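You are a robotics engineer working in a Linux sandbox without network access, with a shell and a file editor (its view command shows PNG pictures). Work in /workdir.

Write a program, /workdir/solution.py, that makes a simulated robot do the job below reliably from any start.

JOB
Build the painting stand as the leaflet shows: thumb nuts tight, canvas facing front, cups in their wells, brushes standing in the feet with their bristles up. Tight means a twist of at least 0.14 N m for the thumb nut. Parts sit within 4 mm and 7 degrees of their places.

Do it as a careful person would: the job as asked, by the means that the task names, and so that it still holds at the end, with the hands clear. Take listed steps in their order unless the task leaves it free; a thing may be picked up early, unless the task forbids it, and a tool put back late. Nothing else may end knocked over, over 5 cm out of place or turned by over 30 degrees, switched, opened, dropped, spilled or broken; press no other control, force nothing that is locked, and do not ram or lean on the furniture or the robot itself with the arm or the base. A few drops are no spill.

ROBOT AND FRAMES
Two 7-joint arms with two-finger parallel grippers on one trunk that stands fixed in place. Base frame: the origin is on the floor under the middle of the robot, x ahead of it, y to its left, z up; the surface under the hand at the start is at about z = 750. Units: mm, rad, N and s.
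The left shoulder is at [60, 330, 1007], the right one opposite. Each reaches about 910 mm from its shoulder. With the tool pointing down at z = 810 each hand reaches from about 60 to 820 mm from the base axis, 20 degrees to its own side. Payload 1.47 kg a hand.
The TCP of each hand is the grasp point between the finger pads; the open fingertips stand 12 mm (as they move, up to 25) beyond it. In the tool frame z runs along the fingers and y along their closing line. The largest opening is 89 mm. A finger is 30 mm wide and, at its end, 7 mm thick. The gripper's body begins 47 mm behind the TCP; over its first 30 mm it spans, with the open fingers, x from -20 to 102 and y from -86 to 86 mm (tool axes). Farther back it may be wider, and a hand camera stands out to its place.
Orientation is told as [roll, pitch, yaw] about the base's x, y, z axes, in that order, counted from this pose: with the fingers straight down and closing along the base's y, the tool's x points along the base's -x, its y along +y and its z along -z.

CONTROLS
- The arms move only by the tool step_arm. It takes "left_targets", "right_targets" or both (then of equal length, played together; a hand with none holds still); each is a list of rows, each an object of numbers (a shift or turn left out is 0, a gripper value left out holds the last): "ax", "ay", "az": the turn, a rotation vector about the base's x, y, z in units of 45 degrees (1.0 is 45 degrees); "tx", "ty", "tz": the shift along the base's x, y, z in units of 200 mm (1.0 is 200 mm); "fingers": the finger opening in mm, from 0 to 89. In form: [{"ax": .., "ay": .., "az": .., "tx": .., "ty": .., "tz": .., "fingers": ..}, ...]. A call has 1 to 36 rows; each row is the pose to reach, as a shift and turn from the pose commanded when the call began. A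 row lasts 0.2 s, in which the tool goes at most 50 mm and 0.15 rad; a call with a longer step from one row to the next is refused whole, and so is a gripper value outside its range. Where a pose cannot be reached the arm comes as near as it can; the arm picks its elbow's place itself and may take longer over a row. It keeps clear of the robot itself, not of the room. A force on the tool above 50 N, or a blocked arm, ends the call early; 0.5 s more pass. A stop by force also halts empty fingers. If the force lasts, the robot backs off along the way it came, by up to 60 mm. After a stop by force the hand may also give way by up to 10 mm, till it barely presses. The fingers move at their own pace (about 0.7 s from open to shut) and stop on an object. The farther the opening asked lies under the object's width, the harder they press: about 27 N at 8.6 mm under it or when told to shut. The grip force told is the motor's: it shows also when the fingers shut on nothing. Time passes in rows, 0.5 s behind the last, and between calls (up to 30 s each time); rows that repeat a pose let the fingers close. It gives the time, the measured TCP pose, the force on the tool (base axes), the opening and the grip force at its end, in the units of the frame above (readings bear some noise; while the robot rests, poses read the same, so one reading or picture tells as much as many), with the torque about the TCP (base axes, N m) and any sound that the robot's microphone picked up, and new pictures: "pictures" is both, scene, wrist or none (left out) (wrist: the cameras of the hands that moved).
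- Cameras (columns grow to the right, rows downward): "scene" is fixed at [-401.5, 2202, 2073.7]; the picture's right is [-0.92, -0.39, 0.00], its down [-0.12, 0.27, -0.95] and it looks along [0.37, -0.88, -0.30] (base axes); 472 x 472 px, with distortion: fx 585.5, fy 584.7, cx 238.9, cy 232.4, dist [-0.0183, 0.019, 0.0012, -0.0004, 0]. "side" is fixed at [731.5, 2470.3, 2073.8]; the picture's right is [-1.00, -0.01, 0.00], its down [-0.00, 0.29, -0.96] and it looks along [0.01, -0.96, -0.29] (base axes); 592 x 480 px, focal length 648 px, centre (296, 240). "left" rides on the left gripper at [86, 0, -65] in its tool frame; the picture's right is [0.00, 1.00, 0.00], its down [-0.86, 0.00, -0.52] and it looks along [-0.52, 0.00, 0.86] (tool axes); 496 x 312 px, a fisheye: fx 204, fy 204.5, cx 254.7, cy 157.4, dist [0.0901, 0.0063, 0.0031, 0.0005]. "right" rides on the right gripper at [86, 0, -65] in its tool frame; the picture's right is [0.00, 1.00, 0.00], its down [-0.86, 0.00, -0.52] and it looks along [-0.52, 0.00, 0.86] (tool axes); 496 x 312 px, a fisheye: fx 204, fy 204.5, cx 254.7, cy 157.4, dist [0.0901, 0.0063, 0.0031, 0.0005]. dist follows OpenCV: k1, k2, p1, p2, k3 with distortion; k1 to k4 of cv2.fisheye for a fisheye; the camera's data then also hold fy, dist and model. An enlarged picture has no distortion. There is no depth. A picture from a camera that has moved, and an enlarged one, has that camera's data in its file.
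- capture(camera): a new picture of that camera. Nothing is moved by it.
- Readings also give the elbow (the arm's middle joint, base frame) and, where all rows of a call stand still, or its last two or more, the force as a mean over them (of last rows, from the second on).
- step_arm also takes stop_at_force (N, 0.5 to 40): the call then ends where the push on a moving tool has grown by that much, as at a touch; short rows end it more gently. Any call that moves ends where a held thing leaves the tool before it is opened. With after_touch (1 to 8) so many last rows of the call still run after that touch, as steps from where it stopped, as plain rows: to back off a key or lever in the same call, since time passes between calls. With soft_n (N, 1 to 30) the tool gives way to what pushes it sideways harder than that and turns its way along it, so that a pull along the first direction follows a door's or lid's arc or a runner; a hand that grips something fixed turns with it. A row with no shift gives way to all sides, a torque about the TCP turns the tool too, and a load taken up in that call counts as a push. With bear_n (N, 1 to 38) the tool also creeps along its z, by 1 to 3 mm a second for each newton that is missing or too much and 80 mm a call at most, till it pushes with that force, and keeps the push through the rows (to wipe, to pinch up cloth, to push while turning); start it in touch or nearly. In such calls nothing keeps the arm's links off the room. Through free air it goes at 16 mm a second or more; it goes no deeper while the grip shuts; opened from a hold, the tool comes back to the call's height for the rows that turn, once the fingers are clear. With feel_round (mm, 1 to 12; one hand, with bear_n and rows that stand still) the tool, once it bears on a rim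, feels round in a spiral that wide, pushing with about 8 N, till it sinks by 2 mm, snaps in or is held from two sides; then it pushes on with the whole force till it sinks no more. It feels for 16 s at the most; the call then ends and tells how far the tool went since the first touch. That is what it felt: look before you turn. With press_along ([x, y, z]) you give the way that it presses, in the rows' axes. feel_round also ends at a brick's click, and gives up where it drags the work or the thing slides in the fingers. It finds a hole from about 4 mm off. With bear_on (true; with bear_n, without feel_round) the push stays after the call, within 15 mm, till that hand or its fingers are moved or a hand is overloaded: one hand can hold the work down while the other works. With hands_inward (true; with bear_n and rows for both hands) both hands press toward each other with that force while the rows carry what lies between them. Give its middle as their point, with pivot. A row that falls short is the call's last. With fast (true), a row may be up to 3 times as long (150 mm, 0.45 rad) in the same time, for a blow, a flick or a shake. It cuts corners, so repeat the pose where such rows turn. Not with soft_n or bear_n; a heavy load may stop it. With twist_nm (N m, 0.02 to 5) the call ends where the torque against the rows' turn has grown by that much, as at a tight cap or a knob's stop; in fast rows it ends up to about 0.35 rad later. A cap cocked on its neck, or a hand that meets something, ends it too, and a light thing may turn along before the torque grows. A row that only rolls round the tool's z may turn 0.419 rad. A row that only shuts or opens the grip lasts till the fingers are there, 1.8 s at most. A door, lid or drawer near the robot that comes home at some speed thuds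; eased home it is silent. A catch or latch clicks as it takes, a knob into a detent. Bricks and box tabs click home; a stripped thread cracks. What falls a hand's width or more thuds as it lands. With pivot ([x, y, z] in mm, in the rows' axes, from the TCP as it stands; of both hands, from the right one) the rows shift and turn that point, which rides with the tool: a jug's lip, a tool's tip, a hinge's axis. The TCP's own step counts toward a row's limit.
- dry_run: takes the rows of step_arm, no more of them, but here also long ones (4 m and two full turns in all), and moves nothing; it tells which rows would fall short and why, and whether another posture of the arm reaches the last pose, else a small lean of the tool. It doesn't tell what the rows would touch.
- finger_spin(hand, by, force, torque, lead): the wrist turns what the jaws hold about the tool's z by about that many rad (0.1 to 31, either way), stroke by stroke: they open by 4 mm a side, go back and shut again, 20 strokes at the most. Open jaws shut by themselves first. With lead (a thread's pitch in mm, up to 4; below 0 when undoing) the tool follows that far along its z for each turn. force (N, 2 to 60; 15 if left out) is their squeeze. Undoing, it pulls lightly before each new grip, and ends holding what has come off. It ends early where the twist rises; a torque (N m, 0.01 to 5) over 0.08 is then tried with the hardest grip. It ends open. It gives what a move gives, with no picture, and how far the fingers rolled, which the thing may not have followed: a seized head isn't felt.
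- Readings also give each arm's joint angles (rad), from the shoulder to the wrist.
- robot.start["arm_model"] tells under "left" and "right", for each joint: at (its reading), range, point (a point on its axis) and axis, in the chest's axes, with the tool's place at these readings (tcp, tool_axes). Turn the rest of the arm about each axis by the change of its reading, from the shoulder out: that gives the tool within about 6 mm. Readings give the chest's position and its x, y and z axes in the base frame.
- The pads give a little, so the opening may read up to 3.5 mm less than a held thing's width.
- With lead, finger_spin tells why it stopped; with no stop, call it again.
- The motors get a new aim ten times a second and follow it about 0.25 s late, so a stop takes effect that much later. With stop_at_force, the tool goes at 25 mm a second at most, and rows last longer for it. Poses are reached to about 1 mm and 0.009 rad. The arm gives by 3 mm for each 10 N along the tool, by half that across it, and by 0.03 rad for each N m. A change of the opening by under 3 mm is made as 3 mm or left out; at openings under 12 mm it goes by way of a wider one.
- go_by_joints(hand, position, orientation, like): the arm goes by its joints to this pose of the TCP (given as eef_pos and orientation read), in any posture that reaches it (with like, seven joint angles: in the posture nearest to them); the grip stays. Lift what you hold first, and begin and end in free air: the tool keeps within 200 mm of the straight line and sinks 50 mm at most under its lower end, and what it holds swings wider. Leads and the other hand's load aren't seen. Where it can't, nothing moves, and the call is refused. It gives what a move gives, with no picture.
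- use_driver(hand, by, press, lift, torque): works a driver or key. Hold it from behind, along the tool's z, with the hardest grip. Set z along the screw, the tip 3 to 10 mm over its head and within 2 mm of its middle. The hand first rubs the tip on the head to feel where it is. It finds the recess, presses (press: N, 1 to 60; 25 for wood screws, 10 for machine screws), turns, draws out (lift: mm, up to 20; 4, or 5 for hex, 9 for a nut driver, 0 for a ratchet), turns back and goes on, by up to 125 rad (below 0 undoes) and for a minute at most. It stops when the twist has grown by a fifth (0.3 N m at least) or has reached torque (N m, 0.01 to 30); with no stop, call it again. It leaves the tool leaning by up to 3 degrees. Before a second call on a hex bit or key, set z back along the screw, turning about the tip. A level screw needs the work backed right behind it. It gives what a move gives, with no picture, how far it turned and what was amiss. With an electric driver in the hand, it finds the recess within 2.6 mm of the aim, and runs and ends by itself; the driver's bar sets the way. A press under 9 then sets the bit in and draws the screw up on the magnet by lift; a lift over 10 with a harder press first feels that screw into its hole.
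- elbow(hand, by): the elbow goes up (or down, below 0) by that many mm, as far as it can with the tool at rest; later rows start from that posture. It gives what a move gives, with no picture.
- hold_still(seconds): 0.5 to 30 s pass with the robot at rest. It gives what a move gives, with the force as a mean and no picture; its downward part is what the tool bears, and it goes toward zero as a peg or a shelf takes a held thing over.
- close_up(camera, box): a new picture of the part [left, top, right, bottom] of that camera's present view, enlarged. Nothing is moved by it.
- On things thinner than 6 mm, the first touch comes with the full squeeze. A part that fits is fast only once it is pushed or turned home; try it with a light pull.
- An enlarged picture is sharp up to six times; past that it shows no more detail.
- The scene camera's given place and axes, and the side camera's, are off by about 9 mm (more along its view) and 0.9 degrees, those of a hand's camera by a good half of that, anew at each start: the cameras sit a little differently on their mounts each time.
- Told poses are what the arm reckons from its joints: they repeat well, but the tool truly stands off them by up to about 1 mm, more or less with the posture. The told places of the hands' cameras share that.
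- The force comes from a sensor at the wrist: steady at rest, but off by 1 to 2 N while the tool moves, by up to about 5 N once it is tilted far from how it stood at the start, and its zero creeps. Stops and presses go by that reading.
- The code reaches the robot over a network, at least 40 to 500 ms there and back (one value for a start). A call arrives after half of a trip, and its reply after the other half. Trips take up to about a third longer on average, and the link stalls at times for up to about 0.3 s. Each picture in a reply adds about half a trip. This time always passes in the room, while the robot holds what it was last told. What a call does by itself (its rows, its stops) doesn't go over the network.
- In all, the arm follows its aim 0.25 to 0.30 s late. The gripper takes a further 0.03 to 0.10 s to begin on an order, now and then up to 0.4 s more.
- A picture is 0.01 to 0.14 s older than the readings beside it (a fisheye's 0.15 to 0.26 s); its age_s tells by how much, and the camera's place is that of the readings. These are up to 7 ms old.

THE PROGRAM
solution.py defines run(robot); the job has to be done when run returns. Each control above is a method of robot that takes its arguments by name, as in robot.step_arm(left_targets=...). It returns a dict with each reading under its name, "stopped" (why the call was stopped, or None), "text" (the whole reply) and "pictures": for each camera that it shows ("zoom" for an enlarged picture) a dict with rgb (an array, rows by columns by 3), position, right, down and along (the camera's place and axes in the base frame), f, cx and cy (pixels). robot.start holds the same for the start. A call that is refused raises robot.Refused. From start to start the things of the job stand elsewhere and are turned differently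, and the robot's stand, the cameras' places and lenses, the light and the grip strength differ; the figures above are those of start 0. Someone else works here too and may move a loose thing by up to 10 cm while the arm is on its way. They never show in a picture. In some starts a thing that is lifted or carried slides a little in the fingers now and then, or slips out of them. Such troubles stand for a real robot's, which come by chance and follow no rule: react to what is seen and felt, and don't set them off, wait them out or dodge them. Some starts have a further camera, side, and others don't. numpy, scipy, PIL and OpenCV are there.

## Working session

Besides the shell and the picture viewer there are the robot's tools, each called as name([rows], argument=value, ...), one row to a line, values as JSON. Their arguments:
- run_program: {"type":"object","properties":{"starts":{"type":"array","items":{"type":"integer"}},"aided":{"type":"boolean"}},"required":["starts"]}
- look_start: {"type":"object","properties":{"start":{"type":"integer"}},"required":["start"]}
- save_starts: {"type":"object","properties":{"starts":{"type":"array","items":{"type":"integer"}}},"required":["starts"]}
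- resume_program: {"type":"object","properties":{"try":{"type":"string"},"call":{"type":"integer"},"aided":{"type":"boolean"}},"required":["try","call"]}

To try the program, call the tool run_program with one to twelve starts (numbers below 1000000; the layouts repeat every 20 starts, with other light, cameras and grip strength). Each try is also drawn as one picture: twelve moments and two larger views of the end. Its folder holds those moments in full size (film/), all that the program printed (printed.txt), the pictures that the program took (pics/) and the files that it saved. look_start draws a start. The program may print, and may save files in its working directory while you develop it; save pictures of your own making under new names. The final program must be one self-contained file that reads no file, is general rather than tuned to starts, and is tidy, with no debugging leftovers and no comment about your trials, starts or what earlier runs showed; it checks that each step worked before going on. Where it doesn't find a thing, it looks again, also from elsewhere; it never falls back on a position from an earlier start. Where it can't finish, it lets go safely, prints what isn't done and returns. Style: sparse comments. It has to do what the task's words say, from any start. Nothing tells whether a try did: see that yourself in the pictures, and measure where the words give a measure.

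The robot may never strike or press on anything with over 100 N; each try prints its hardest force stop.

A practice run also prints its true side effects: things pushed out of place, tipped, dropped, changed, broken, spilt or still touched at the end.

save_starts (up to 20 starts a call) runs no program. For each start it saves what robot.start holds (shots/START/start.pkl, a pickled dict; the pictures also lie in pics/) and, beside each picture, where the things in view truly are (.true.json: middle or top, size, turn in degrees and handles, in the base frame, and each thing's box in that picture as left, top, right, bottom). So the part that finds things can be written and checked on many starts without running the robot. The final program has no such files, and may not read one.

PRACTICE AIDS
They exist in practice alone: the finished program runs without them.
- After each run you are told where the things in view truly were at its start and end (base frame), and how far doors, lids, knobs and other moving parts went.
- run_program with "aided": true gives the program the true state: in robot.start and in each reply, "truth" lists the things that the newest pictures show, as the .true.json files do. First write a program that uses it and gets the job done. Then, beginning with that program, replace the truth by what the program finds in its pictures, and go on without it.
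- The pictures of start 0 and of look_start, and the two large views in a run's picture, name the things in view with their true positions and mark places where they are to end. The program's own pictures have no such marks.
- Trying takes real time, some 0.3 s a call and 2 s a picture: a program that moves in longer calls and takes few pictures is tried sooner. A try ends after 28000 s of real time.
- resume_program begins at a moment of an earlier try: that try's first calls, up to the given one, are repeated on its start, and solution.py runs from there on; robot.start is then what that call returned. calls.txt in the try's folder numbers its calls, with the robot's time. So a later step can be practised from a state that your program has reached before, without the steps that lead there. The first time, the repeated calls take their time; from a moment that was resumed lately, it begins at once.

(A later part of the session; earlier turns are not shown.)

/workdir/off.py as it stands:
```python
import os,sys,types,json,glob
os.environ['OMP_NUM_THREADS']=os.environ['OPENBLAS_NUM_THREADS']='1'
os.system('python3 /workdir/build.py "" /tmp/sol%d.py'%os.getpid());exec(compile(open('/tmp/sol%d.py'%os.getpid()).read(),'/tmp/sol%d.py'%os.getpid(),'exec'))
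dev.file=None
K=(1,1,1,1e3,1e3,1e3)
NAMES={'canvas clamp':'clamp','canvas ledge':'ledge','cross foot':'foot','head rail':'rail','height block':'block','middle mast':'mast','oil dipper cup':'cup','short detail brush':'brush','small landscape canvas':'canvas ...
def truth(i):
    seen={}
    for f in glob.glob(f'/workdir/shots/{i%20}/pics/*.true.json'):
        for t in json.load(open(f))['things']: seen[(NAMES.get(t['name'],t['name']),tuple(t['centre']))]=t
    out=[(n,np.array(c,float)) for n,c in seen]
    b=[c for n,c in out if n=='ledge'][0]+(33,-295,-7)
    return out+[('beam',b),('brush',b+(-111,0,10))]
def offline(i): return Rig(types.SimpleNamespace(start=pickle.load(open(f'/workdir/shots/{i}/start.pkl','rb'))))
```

```bash
cd /workdir; ls; python3 sm.py 16
```

```text
build.py
dev.py
dims.py
e0.py
e1.py
e2.py
e3.py
e4.py
e5.py
explib.py
mont.py
off.py
pics
rect.py
runs
shots
sm.py
solution.py
src
src_015
start0
t_all.sh
t_beam.py
t_fat.py
t_grp.py
t_nut.py
t_plan.py
t_rec.py
t_see.py
t_way.py
tl.py
tx.py
v
vv.py
016_start3:
 #133 left foot: L m m m m d0.1 ok
 #189 right foot: R m m m d19.4 w19.1 d18.8 m m m d19.0 w18.7 d18.3 m m m d19.3 w18.9 d18.4 m m m d19.0 w11.1 d2.3 w2.1 d2.1 m m m d2.9 ok
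 #361 left post: L m unwatched m d0.8 ok
 #391 right post: L m m d0.3 ok
 #427 left block: R m m m m d-0.0 ok
 #476 right block: R m m m m d-0.1 ok
 #527 ledge: L m m m m d0.4 ok
 #585 canvas: R m m m m d0.4 ok
 #643 clamp: R m m m m d-9.9~ ok
 #703 rail: L m m d-0.3 ok
 #743 mast: L m m.70 m.71 m.71 d-2.7 after[0.0 0.6 -5.7|13 6 -15]0.95
 #790 left washer: L m <#807 left washer the washer has slid too far in the fingers> m set L m <#836 left washer the washer has slid too far in the fingers> m set <#850 left washer the washer can not be gripped where it lies> <#850 STOPPED the left washer could not be built in: the washer can not be gripped where it lies>
 #850 right washer: inspect <#859 right washer the washer can not be gripped where it lies> inspect <#865 right washer the washer can not be gripped where it lies> inspect <#871 right washer the washer can not be gripped where it lies> <#871 STOPPED the right washer could not be built in: the washer can not be gripped where it lies>
 #871 left nut: L m m d0.8 spun(None 3.53 38.40]) spun(the twist at the wrist rose to the torque asked for 1.14 38.) ok
 #910 right nut: <#985 right nut no loose nut is to be found> <#1063 right nut no loose nut is to be found> <#1141 right nut no loose nut is to be found> <#1141 STOPPED the right nut could not be built in: no loose nut is to be found>
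 #1141 left cup: L take0.71 m m.61 m.67 m.59 d0.5 ok
 #1193 right cup: R take0.75 m m m d0.6 ok
 #1237 left brush: L m unwatched m d-10.2 after[0.2 0.2 -2.0|-2 -2 -0]0.80
 #1268 right brush: R m unwatched m d-5.7 ok
  end #1301 1708s cpu333
016_start6:
 #82 left foot: L m m m d19.6 w8.7 d0.6 ok
 #133 right foot: L m m m d0.1 ok
 #178 left post: L <#191 left post the left arm was stopped on its way> search inspect L m m d24.4 w-0.1 d-0.1 after[0.3 -0.2 0.7|2 1 15]0.67
 #253 right post: R <#267 right post the right arm was stopped on its way> search inspect L take0.60 m.16 m.58 m.68 m.68 d19.7 w19.7 d19.4 m m m d-2.0 after[0.2 -0.2 1.7|-2 -0 9]0.89
 #359 left block: R take0.33 <#367 left block the block lies askew> inspect search R take0.32 <#395 left block the block lies askew> inspect R m m m d0.0 after[1.6 0.2 0.1|9 -10 1]0.96
 #441 right block: R m m m d0.1 ok
 #484 ledge: L m m.50 m.51 m.59 d-1.4 ok
 #542 canvas: R m unwatched m m m d0.3 ok
 #585 clamp: R m m d-9.4~ ok
 #624 rail: R m m m m d-0.1 ok
 #681 mast: L take0.19 <#687 mast the mast is not where it was> search L m m.61 m.59 m d-12.1~ after[0.5 1.1 -0.9|3 24 1]0.22 after[0.5 0.0 0.0|-7 -6 -5]0.18 <#763 mast the mast does not sit in its place> inspect search <#964 mast no loose mast is to be found> <#964 STOPPED the mast could not be built in: no loose mast is to be found>
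 #964 left washer: L m <#981 left washer the washer has slid too far in the fingers> m set L m <#1009 left washer the washer has slid too far in the fingers> m set <#1023 left washer the washer can not be gripped where it lies> <#1023 STOPPED the left washer could not be built in: the washer can not be gripped where it lies>
 #1023 right washer: inspect <#1031 right washer the washer can not be gripped where it lies> inspect <#1038 right washer the washer can not be gripped where it lies> inspect <#1046 right washer the washer can not be gripped where it lies> <#1046 STOPPED the right washer could not be built in: the washer can not be gripped where it lies>
 #1046 left nut: L m m m d0.9 spun(None 2.31 39.20 , -0.6]) spun(the twist at the wrist rose to the torque asked for -0.28 38) after[0.1 0.1 1.0|-12 5 -1354]0.93
 #1089 right nut: L m m m d0.6 spun(None 2.74 41.20 0.5]) spun(the twist at the wrist rose to the torque asked for -0.26 40) after[-1.1 -0.8 1.6|-14 -10 55]0.87
 #1131 left cup: inspect inspect R take0.74 m.69 m.65 m.62 d0.6 ok
 #1188 right cup: R take0.70 m m.70 m m d0.6 ok
 #1240 left brush: L DOWNSTOP <#1250 left brush the fingers met something on their way to the brush> inspect L take0.67 DOWNSTOP <#1266 left brush the fingers met something on their way to the brush> inspect R m m d-4.9 after[-0.0 -0.2 -2.3|2 4 -1]0.86
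 #1314 right brush: R take0.71 DOWNSTOP <#1324 right brush the fingers met something on their way to the brush> inspect R take0.71 DOWNSTOP <#1351 right brush the fingers met something on their way to the brush> inspect R m m d-4.9 after[-0.2 0.1 2.2|6 4 0]0.80
  end #1405 2298s cpu460
016_start8:
 #92 left foot: R m m m m d12.0 w0.8 d0.1 after[0.0 -0.1 0.1|-31 -2 1]0.97
 #150 right foot: R m m m d0.0 ok
 #197 left post: L m m d0.3 after[0.1 -0.2 0.1|2 -1 4]0.67
 #235 right post: L m m m m d0.1 ok
 #284 left block: R m m d-0.7 ok
 #322 right block: R DOWNSTOP <#333 right block the fingers met something on their way to the block> inspect R <#350 right block the right arm was stopped on its way> search R m m m m d-0.7 after[1.1 -0.1 0.1|-6 -4 -33]0.87
 #419 ledge: L m m m m <#467 ledge the ledge is not between the fingers> search <#645 ledge no loose ledge is to be found> <#722 ledge no loose ledge is to be found> <#722 STOPPED the ledge could not be built in: no loose ledge is to be found>
 #722 canvas: <#722 STOPPED skipped>
 #722 clamp: R m m m m d-11.3~ after[-2.9 -1.1 -15.2|-41 -24 -14]0.21 after[0.4 0.4 -15.6|-14 -103 11]0.21 <#785 clamp the clamp does not sit in its place> inspect search inspect search <#997 clamp no loose clamp is to be found> <#1074 clamp no loose clamp is to be found> <#1074 STOPPED the clamp could not be built in: no loose clamp is to be found>
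 #1074 rail: R m m m d0.2 ok
 #1120 mast: L m <#1136 mast the mast has slid too far in the fingers> m set L m <#1166 mast the mast has slid too far in the fingers> m set R <#1194 mast the fingers did not close on the mast as they should> <#1195 STOPPED the mast could not be built in: the fingers did not close on the mast as they should>
 #1195 left washer: L m <#1215 left washer the washer has slid too far in the fingers> m set R m <#1244 left washer the washer has slid too far in the fingers> m set <#1258 left washer the washer can not be gripped where it lies> <#1258 STOPPED the left washer could not be built in: the washer can not be gripped where it lies>
 #1258 right washer: inspect <#1266 right washer the washer can not be gripped where it lies> inspect <#1272 right washer the washer can not be gripped where it lies> inspect <#1278 right washer the washer can not be gripped where it lies> <#1278 STOPPED the right washer could not be built in: the washer can not be gripped where it lies>
 #1278 left nut: inspect R m m m m d0.5 spun(None 2.94 38.40 [0.4, -0.1, 0.1]) spun(the twist at the wrist rose to the torque asked for 0.25 38.) after[1.6 -2.5 3.2|7 10 -923]0.91 ok
 #1339 right nut: R-DETOUR m set R m m m d1.0 spun(None 4.59 40.70 .1, -0.2]) spun(the twist at the wrist rose to the torque asked for 2.00 40.) after[-0.1 -0.9 1.4|-12 -21 -1415]0.91
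 #1402 left cup: <#1402 STOPPED skipped>
 #1402 right cup: <#1402 STOPPED skipped>
 #1402 left brush: L m m.61 m.62 d5.6 w5.3 d4.8 m m m d4.7 after[0.1 -0.5 -4.2|10 9 -0]0.80
 #1477 right brush: R m unwatched m m m d14.4 w14.6 d14.6 m m m d14.9 w14.9 d14.9 m d13.9 w14.1 d13.8 m m m d14.6 w14.5 d14.4 m m m <#1572 right brush the right brush does not go in> m set <#1587 right brush the brush can not be gripped where it lies> inspect <#1593 right brush the brush can not be gripped where it lies> <#1593 STOPPED the right brush could not be built in: the brush can not be gripped where it lies>
  end #1593 2474s cpu583
016_start11:
 #84 left foot: L m m m d8.7 w1.1 d1.1 ok
 #135 right foot: L m m m m d10.9 w0.2 d-0.6 ok
 #192 left post: L m unwatched m m m d-0.2 ok
 #231 right post: L m m m m d0.1 ok
 #279 left block: L m m d0.3 after[0.7 1.3 0.0|6 -2 -1]0.93
 #316 right block: R m m d-0.5 ok
 #353 ledge: L m m m m d-0.2 ok
 #410 canvas: R m unwatched m m m d-0.6 ok
 #454 clamp: R m m m m d-5.7 ok
 #510 rail: R m m m m d-0.0 ok
 #567 mast: L m m m m d-7.0 after[0.4 0.2 -5.4|-5 -4 -21]0.74
 #620 left washer: L m <#637 left washer the washer has slid too far in the fingers> m set L m <#665 left washer the washer has slid too far in the fingers> m set <#679 left washer the washer can not be gripped where it lies> <#679 STOPPED the left washer could not be built in: the washer can not be gripped where it lies>
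 #679 right washer: inspect <#689 right washer the washer can not be gripped where it lies> inspect <#696 right washer the washer can not be gripped where it lies> inspect <#703 right washer the washer can not be gripped where it lies> <#703 STOPPED the right washer could not be built in: the washer can not be gripped where it lies>
 #703 left nut: L m m m d0.9 spun(None 2.93 38.40 0.7, -0.5]) spun(the twist at the wrist rose to the torque asked for 0.43 38.) ok
 #747 right nut: L m m m m d0.5 spun(None 2.06 40.70 -0.4]) spun(the twist at the wrist rose to the torque asked for 0.46 40.) after[-0.0 -1.1 1.8|-27 -17 85]0.89
 #796 left cup: inspect inspect L take0.71 m m.58 m.68 d0.0 ok
 #853 right cup: R take0.77 m m.65 m.70 d0.4 ok
 #898 left brush: L m unwatched m m m d-4.6 after[-0.1 1.4 -3.1|-12 -8 -1]0.87
 #938 right brush: R <#938 right brush the left arm finds no free way> R <#938 right brush the left arm finds no free way> L <#938 right brush the left arm finds no free way> <#938 STOPPED the right brush could not be built in: the left arm finds no free way>
  end #938 1611s cpu295
```

```bash
cd /workdir; ls runs/016_start11 | grep -v '^d0' | head -80 | tr '\n' ' '; ls runs/016_start11/film; cat runs/016_start11/printed.txt | tail -30; ls runs/*.png runs/016* -d 2>/dev/null | tail
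```

```text
calls.txt film film.png k0084_survey.pkl k0091_take.pkl k0102_measure.pkl k0114_measure.pkl k0122_measure.pkl k0135_after.pkl k0135_left_foot.pkl k0141_take.pkl k0152_measure.pkl k0163_measure.pkl k0171_measure.pkl k0179_measure.pkl k0192_after.pkl k0192_right_foot.pkl k0199_take.pkl k0209_measure.pkl k0214_measure.pkl k0218_measure.pkl k0222_measure.pkl k0231_after.pkl k0231_left_post.pkl k0237_take.pkl k0247_measure.pkl k0257_measure.pkl k0263_measure.pkl k0269_measure.pkl k0279_after.pkl k0279_right_post.pkl k0286_take.pkl k0296_measure.pkl k0305_measure.pkl k0316_after.pkl k0316_left_block.pkl k0323_take.pkl k0333_measure.pkl k0342_measure.pkl k0353_after.pkl k0353_right_block.pkl k0359_take.pkl k0370_measure.pkl k0382_measure.pkl k0390_measure.pkl k0398_measure.pkl k0410_after.pkl k0410_ledge.pkl k0417_take.pkl k0429_measure.pkl k0435_measure.pkl k0440_measure.pkl k0445_measure.pkl k0454_after.pkl k0454_canvas.pkl k0459_take.pkl k0470_measure.pkl k0482_measure.pkl k0490_measure.pkl k0498_measure.pkl k0510_after.pkl k0510_clamp.pkl k0517_take.pkl k0528_measure.pkl k0540_measure.pkl k0548_measure.pkl k0556_measure.pkl k0567_after.pkl k0567_rail.pkl k0574_take.pkl k0585_measure.pkl k0595_measure.pkl k0601_measure.pkl k0607_measure.pkl k0620_after.pkl k0620_mast.pkl k0627_take.pkl k0637_measure.pkl k0643_measure.pkl k0655_take.pkl 00_0s.png
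01_37s.png
02_83s.png
03_158s.png
04_222s.png
05_345s.png
06_478s.png
07_740s.png
08_867s.png
09_1050s.png
10_1412s.png
11_1612s.png
left washer: the washer has slid too far in the fingers
left washer: the washer has slid too far in the fingers
left washer: the washer can not be gripped where it lies
right washer: the washer can not be gripped where it lies
right washer: the washer can not be gripped where it lies
right washer: the washer can not be gripped where it lies
right brush: the left arm finds no free way
right brush: the left arm finds no free way
right brush: the left arm finds no free way
Not parked: the left arm finds no free way.
Not done: left washer, right washer, right brush.
runs/016_start11
runs/016_start3
runs/016_start6
runs/016_start8
```

View /workdir/runs/016_start11/film.png

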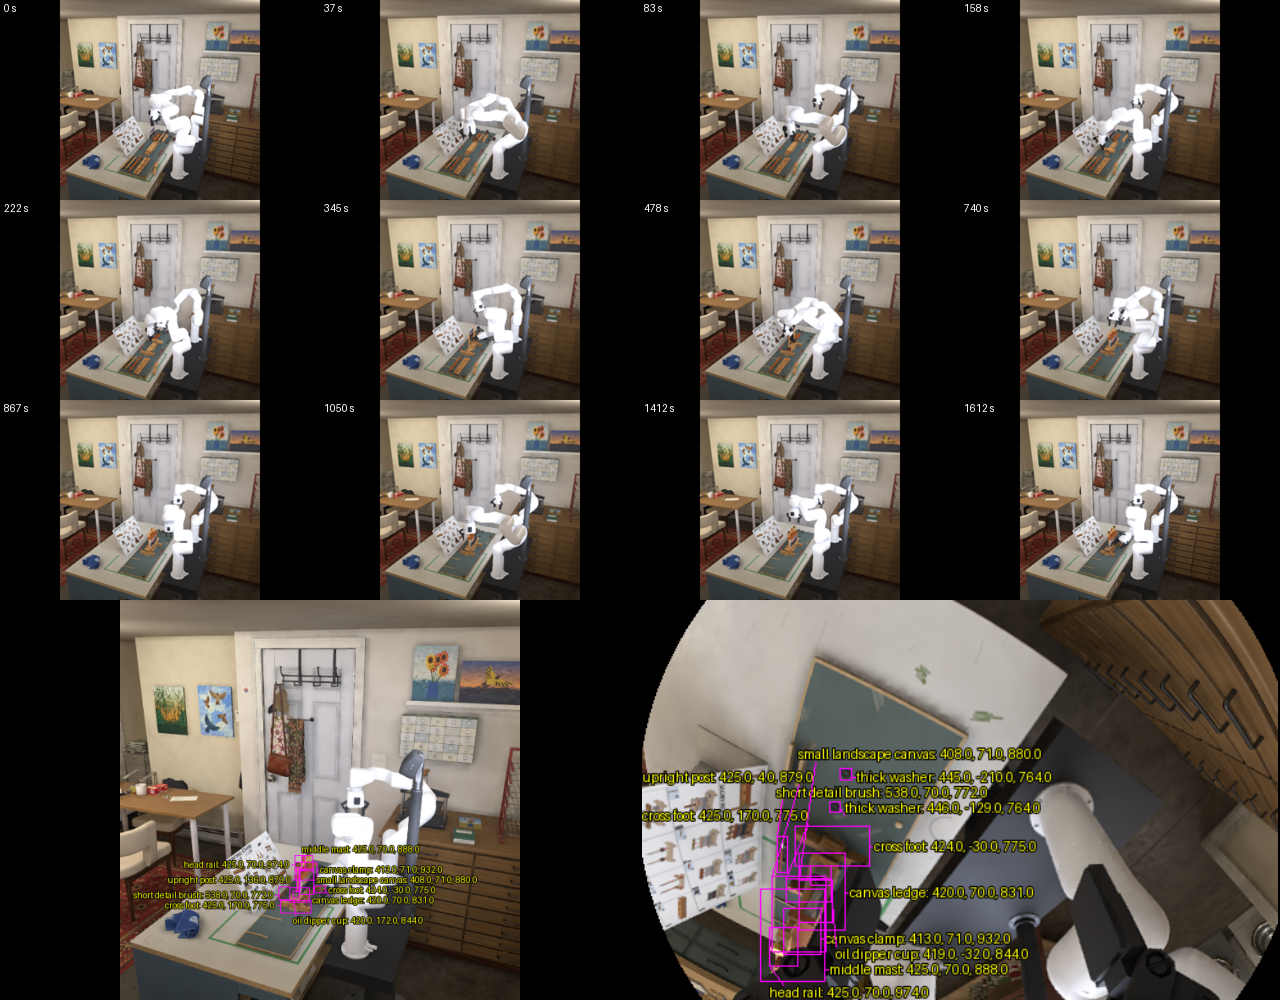

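```bash
cd /workdir; ls v | head -50; ls runs/016_start11/d06[2-5]*; cat vv.py tx.py
```

```text
a.png
all0.png
all1.png
all2.png
all3.png
b.png
c.png
s0.png
runs/016_start11/d0620_after.jpg
runs/016_start11/d0627_take.jpg
runs/016_start11/d0637_measure.jpg
runs/016_start11/d0643_measure.jpg
runs/016_start11/d0651_set_down.jpg
runs/016_start11/d0655_take.jpg
"""python3 vv.py out scale files... (stacked)"""
import sys
from PIL import Image
ims=[Image.open(f) for f in sys.argv[3:]];s=float(sys.argv[2])
M=Image.new('RGB',(max(i.width for i in ims),sum(i.height for i in ims)));y=0
for i in ims: M.paste(i,(0,y));y+=i.height
M.resize((int(M.width*s),int(M.height*s)),Image.LANCZOS).save('v/'+sys.argv[1]+'.png')
"""python3 tx.py dir hand first last : poses and forces per call"""
import sys,re
d,h,a,b=sys.argv[1],sys.argv[2],int(sys.argv[3]),int(sys.argv[4])
for blk in open(f'runs/{d}/texts.txt').read().split('\n#'):
    n=int(blk.lstrip('#').split()[0]); head=blk.split('\n')[0]
    g=lambda k:(re.search(h+'_'+k+r': (.*)',blk) or [0,''])[1]
    if a<=n<=b and g('eef_pos') and (len(sys.argv)<6 or re.search(sys.argv[5],head)):
        st=re.search(r'stopped.*',blk)
        print(re.sub(r"[{}']",'',head)[:48],g('eef_pos'),g('orientation'),g('wrist_force'),g('width'),st[0][:70] if st else '')
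```

```bash
cd /workdir; grep -h -E "descent|wiggled|lifted" runs/016_start3/log.txt | head -24 | cut -c1-130; python3 tx.py 016_start3 right 222 262 'step_arm|hold' | cut -c1-190
```

```text
[145 191s c49] lifted None 18.00 [-0.5  0.  -0.5] [ 0.02 -0.07 -0.01]
[181 222s c51] descent True left 0.11 [-0.9  0.5  1.3] [-0.03 -0.09  0.  ]
[201 244s c52] lifted None 18.00 [-0.3 -0.3 -0.4] [ 0.03 -0.01  0.  ]
[229 267s c53] descent True left 19.45 [ 0.1 -0.2  0. ] [ 0.01 -0.03  0.  ]
[230 271s c53] wiggled 19.15 [0.9 1.2 2.3]
[232 273s c53] descent True left 18.75 [0.  0.1 0.7] [-0.04 -0.06  0.  ]
[258 285s c54] descent True left 18.99 [-0.2  0.2  0.4] [-0.03 -0.02  0.  ]
[259 289s c54] wiggled 18.74 [-0.3 -0.2  2.8]
[261 291s c54] descent True left 18.29 [ 0.2 -0.1  0.8] [-0.02  0.03  0.  ]
[287 302s c55] descent True left 19.26 [-0.9 -0.2  0.3] [ 0.   -0.03  0.01]
[288 306s c55] wiggled 18.86 [-0.2  0.2  2.6]
[290 309s c55] descent True left 18.41 [-0.1 -0.5  0.6] [0.03 0.   0.  ]
[317 321s c56] descent True left 19.01 [-0.3  0.   0.2] [0.01 0.02 0.  ]
[318 325s c56] wiggled 11.11 [-0.4 -0.5 -0.2]
[320 329s c56] descent True left 2.26 [-0.9 -0.4  2. ] [-0.04  0.12  0.03]
[321 333s c56] wiggled 2.11 [0.6 0.  0.9]
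[323 336s c56] descent True left 2.11 [ 0.1 -0.3  0.7] [ 0.02 -0.06  0.02]
[349 351s c60] descent True left 2.91 [0.2 0.2 0.6] [-0.04 -0.03  0.01]
[373 386s c63] lifted None 12.10 [-0.3  0.2  0.1] [-0.05 -0.03 -0.04]
[385 409s c70] descent True left 0.81 [ 0.4 -0.3  1.4] [-0.09 -0.01  0.  ]
[402 429s c71] lifted None 12.10 [-0.1 -0.3 -0.1] [ 0.04 -0.02 -0.03]
[419 453s c72] descent True left 0.30 [-0.7  0.2  2.2] [-0.01  0.18 -0.03]
[438 475s c77] lifted None 31.90 [ 0.2 -0.2 -0.4] [0.07 0.08 0.01]
[468 510s c78] descent True left -0.02 [-0.2 -0.4  0.4] [-0.01 -0.03  0.04]
228 hold_still seconds: 0.5 [576.9, -29.3, 827.5] [-0.006, -0.007, 3.138] [0.1, 0.0, -0.3] 18.0 
229 step_arm stop_at_force: 3.5 [577.3, -28.7, 810.1] [-0.006, -0.009, 3.138] [0.1, -0.2, 0.0] 18.0 stopped in row 13 (right hand): the force on the tool changed by as mu
230 step_arm bear_n: 3.5, press_along: [0, 0, -1 [577.1, -28.1, 809.8] [-0.007, -0.009, 3.136] [0.9, 1.2, 2.3] 18.0 
231 hold_still seconds: 0.5 [577.1, -28.1, 809.8] [-0.007, -0.009, 3.136] [1.3, 1.3, 2.5] 18.0 
232 step_arm stop_at_force: 3.5 [576.8, -28.7, 809.4] [-0.004, -0.009, 3.138] [0.0, 0.1, 0.7] 18.0 stopped in row 2 (right hand): the force on the tool changed by as muc
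233 step_arm  [577.0, -28.3, 812.3] [-0.006, -0.007, 3.138] [-0.2, 0.0, -0.4] 18.0 
234 hold_still seconds: 0.5 [577.2, -28.3, 812.3] [-0.006, -0.007, 3.138] [-0.2, 0.2, -0.6] 18.0 
241 step_arm  [575.9, -29.2, 813.2] [-0.004, 0.033, 3.138] [0.1, 0.2, -0.3] 18.0 
242 hold_still seconds: 0.5 [576.0, -29.4, 812.9] [-0.004, 0.031, 3.138] [-0.1, -0.1, -0.5] 18.0 
249 step_arm  [576.9, -28.6, 812.4] [-0.009, 0.019, -3.14] [-0.1, 0.1, -0.5] 18.0 
250 hold_still seconds: 0.5 [577.0, -28.8, 812.1] [-0.011, 0.019, -3.14] [-0.2, -0.1, -0.5] 18.0 
257 hold_still seconds: 0.5 [577.0, -28.7, 812.2] [-0.011, 0.019, -3.14] [-0.2, -0.2, -0.6] 18.0 
258 step_arm stop_at_force: 3.5 [577.2, -28.6, 809.4] [-0.011, 0.019, -3.14] [-0.2, 0.2, 0.4] 18.0 stopped in row 2 (right hand): the force on the tool changed by as muc
259 step_arm bear_n: 3.5, press_along: [0, 0, -1 [577.4, -29.0, 809.1] [-0.011, 0.018, -3.14] [-0.3, -0.2, 2.8] 18.0 
260 hold_still seconds: 0.5 [577.4, -29.0, 809.1] [-0.011, 0.018, -3.14] [-0.2, -0.3, 2.8] 18.0 
261 step_arm stop_at_force: 4.5 [577.2, -29.0, 808.7] [-0.01, 0.019, -3.14] [0.2, -0.1, 0.8] 18.0 stopped in row 3 (right hand): the force on the tool changed by as muc
262 step_arm  [576.9, -28.9, 811.9] [-0.01, 0.019, -3.14] [0.0, 0.0, -0.6] 18.0 
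```

```bash
cd /workdir; awk '/^#226 /,/^#227 /' runs/016_start3/texts.txt | head -50; grep -n "bear_n" runs/016_start3/texts.txt | head -3
```

```text
#226 close_up {'camera': 'left', 'box': [230, 121, 312, 204]}

#227 close_up {'camera': 'left', 'box': [173, 88, 327, 243]}
2629:#230 step_arm {'bear_n': 3.5, 'press_along': [0, 0, -1]}
2903:#259 step_arm {'bear_n': 3.5, 'press_along': [0, 0, -1]}
3177:#288 step_arm {'bear_n': 3.5, 'press_along': [0, 0, -1]}
```

```bash
cd /workdir; cat t_plan.py t_way.py t_rec.py t_all.sh t_nut.py; ls runs; ls runs/*/k*survey.pkl | tr '\n' ' '
```

```text
exec(open('/workdir/off.py').read())
import time
for i in map(int,sys.argv[1:]):
    f='/tmp/rig%d.pkl'%i
    if not os.path.exists(f):
        rig,sights=dev.load(sorted(glob.glob(f'runs/013_start{i}/k*_survey.pkl'))[-1])
        rig.beam.T=pose(rig.beam.place,turn(turn_of(rig.beam.T)[2]*Z));rig.furnish();rig.props=Boxes()
        for b in recognise(STOCK,sights,rig):
            p=Part(b.shape,b.T);p.found_at(b);rig.parts.append(p)
            if b.flat: rig.props+=p.kind.props_at(p.T)
        os.chdir('/tmp');dev.keep('r%d'%i,rig);os.rename('k0000_r%d.pkl'%i,f);os.chdir('/workdir')
    rig=dev.load(f);dev.verbose=int(os.environ.get('V',-1));out=[]
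    for seat in leaflet(rig):
        t=time.process_time();note=''
        for k in range(3):
            parts=[p for p in rig.parts if p.kind is seat.kind and not p.built]
            plan=min(filter(None,[best_plan(rig,p,seat.frame(),seat.stroke) for p in parts]),key=lambda p:p.cost,default=None)
            if plan: break
            d=next(filter(None,(detour(rig,p,seat.frame(),seat.stroke) for p in parts)),None)
            if not d: break
            d.part.T=d.goal;note+=' via%s%s'%((d.goal[:2,3]-rig.middle[:2]).round().astype(int).tolist(),d.goal[2,:3].round().astype(int).tolist())
        part=plan.part if plan else parts[0]
        part.T=seat.frame();part.built=True;seat.part=part
        out.append('%s%s %s%s'%(seat.kind.name,note,plan.arm.name[0]+'%.0f'%plan.cost if plan else 'NONE',' (%.0fs)'%(time.process_time()-t) if time.process_time()-t>6 else ''))
    print(i,', '.join(out),flush=True)
exec(open('off.py').read())
rig,seats=dev.load('runs/014_start10/k0322_left_block.pkl')
seat=[s for s in seats if s.title=='right block'][0]
part=[p for p in rig.parts if p.kind.name=='block' and not p.built][0]
part.failed=[]
plan=best_plan(rig,part,seat.frame(),seat.stroke)
arm=plan.arm;print(arm.name,arm.q,arm.T[:3,3],arm.width,plan.pick,arm.other.T[:3,3])
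room=Room(arm,postures=[])
for q in (arm.q,plan.pick):
    T=arm.chain.forward(q)[0]
    print(room.gaps(q[None],arm.boxes),room.links(q[None]),gaps_at(arm.boxes,T,room.boxes),gaps_at(hand_boxes(42),T,room.boxes))
print(part.place,plan.pick_way)
print(route(arm,plan.pick,room))
q=np.linspace(arm.q,plan.pick,12);print(room.gaps(q,arm.boxes))
print(grep:=0)
exec(open('/workdir/off.py').read())
import time
dev.verbose=int(os.environ.get('V',0))
for i in map(int,sys.argv[1:]):
    rig,sights=dev.load(sorted(glob.glob(f'runs/01[34]_start{i}/k*_survey.pkl'))[-1]);t=time.process_time()
    rig.beam.T=pose(rig.beam.place,turn(turn_of(rig.beam.T)[2]*Z));rig.furnish()
    found=recognise(STOCK,sights,rig)
    tr=truth(i);out=[]
    for b in found:
        n=b.shape.name;ds=[b.T[:3,3]-c for m,c in tr if m==n];d=min(ds,key=norm) if ds else np.zeros(3)
        if norm(d)>3.5 or b.score<.75 or b.lead<12 or not b.flat: out.append('%s%s %.2f/%d%s'%(n,'' if norm(d)<3.5 else '!!'+str(d.round().astype(int).tolist()),b.score,min(b.lead,999),'' if b.flat else ' up'+str(b.T[2,:3].round(1).tolist())))
    print(i,'%.0fs'%(time.process_time()-t),len(found),'MISS',[k.name for k in set(STOCK) if STOCK.count(k)>[b.shape for b in found].count(k)],' | '.join(out))
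    if os.environ.get('D'):
        dev.calls=i;os.chdir('/tmp');dev.draw('rec',[t for b in found for t in b.traces],[v for v in sum(sights,[]) if any(t.view is v for b in found if b.shape.name in os.environ['D'] for t in b.traces)],4);os.chdir('/workdir')
(python3 t_rec.py 0 1 2 4 5 7 > /tmp/a.txt & python3 t_rec.py 9 12 13 14 18 19 > /tmp/b.txt; wait); cat /tmp/a.txt /tmp/b.txt
exec(open('off.py').read())
rig,sights=dev.load('runs/016_start3/k0094_survey.pkl')
dev.verbose=1
found=recognise([KIT['nut']]*2,sights,rig)
print([(b.T[:3,3],b.score) for b in found],rig.middle)
T0=pose(rig.middle+(-97,428,1),turn(np.pi/2*X))
ims=[]
for v in showing(sum(sights,[]),KIT['nut'],T0):
    u,w=v.project(T0[:3,3])[0].astype(int)
    ims.append(cv2.resize(cv2.getRectSubPix(v.rgb,(120,120),(float(u),float(w))),(420,420),interpolation=cv2.INTER_CUBIC)[::-1,::-1])
Image.fromarray(np.hstack(ims)).save('v/a.png')
for s in (1,-1):
  for t in (0,15,30,-15,-30):
    b=settled(KIT['nut'],pose(T0[:3,3],turn((s*90+t)*DEG*X)),sum(sights,[]),rig.hiding,9,(.4,.0007));print(s,t,b.T[:3,3],b.T[:3,2],round(b.score,2),round(b.count))
002_start0
003_start0
004_start0
005_start0
006_start1
006_start2
006_start3
007_start0
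008_start0
009_start0
010_start0
011_start0
012_start0
013_start0
013_start1
013_start12
013_start13
013_start14
013_start18
013_start19
013_start2
013_start4
013_start5
013_start7
013_start9
014_start0
014_start10
014_start3
014_start7
015_start0
015_start10
015_start3
015_start7
016_start11
016_start3
016_start6
016_start8
runs/013_start0/k0075_survey.pkl runs/013_start1/k0075_survey.pkl runs/013_start12/k0075_survey.pkl runs/013_start13/k0075_survey.pkl runs/013_start14/k0074_survey.pkl runs/013_start18/k0065_survey.pkl runs/013_start19/k0073_survey.pkl runs/013_start2/k0077_survey.pkl runs/013_start4/k0073_survey.pkl runs/013_start5/k0075_survey.pkl runs/013_start7/k0071_survey.pkl runs/013_start9/k0067_survey.pkl runs/014_start0/k0077_survey.pkl runs/014_start10/k0077_survey.pkl runs/014_start3/k0078_survey.pkl runs/014_start3/k0092_survey.pkl runs/014_start3/k0113_survey.pkl runs/014_start3/k0307_survey.pkl runs/014_start3/k0399_survey.pkl runs/014_start3/k0523_survey.pkl runs/014_start3/k0786_survey.pkl runs/014_start3/k0821_survey.pkl runs/014_start3/k0835_survey.pkl runs/014_start3/k0856_survey.pkl runs/014_start3/k0891_survey.pkl runs/014_start3/k0905_survey.pkl runs/014_start3/k0926_survey.pkl runs/014_start7/k0073_survey.pkl runs/014_start7/k0089_survey.pkl runs/014_start7/k0117_survey.pkl runs/014_start7/k0141_survey.pkl runs/014_start7/k0209_survey.pkl runs/014_start7/k0233_survey.pkl runs/014_start7/k0266_survey.pkl runs/015_start0/k0077_survey.pkl runs/015_start0/k0099_survey.pkl runs/015_start0/k0367_survey.pkl runs/015_start0/k1398_survey.pkl runs/015_start0/k1909_survey.pkl runs/015_start10/k0077_survey.pkl runs/015_start10/k1143_survey.pkl runs/015_start3/k0078_survey.pkl runs/015_start3/k0092_survey.pkl runs/015_start3/k0113_survey.pkl runs/015_start7/k0074_survey.pkl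 runs/016_start11/k0084_survey.pkl runs/016_start3/k0094_survey.pkl runs/016_start3/k0110_survey.pkl runs/016_start3/k0133_survey.pkl runs/016_start3/k0946_survey.pkl runs/016_start3/k0962_survey.pkl runs/016_start3/k0985_survey.pkl runs/016_start3/k1024_survey.pkl runs/016_start3/k1040_survey.pkl runs/016_start3/k1063_survey.pkl runs/016_start3/k1102_survey.pkl runs/016_start3/k1118_survey.pkl runs/016_start3/k1141_survey.pkl runs/016_start6/k0082_survey.pkl runs/016_start6/k0210_survey.pkl runs/016_start6/k0287_survey.pkl runs/016_start6/k0391_survey.pkl runs/016_start6/k0705_survey.pkl runs/016_start6/k0791_survey.pkl runs/016_start6/k0830_survey.pkl runs/016_start6/k0848_survey.pkl runs/016_start6/k0878_survey.pkl runs/016_start6/k0916_survey.pkl runs/016_start6/k0934_survey.pkl runs/016_start6/k0964_survey.pkl runs/016_start8/k0092_survey.pkl runs/016_start8/k0369_survey.pkl runs/016_start8/k0491_survey.pkl runs/016_start8/k0530_survey.pkl runs/016_start8/k0541_survey.pkl runs/016_start8/k0568_survey.pkl runs/016_start8/k0607_survey.pkl runs/016_start8/k0618_survey.pkl runs/016_start8/k0645_survey.pkl runs/016_start8/k0684_survey.pkl runs/016_start8/k0695_survey.pkl runs/016_start8/k0722_survey.pkl runs/016_start8/k0814_survey.pkl runs/016_start8/k0843_survey.pkl runs/016_start8/k0882_survey.pkl runs/016_start8/k0893_survey.pkl runs/016_start8/k0920_survey.pkl runs/016_start8/k0959_survey.pkl runs/016_start8/k0970_survey.pkl runs/016_start8/k0997_survey.pkl runs/016_start8/k1036_survey.pkl runs/016_start8/k1047_survey.pkl runs/016_start8/k1074_survey.pkl 
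```

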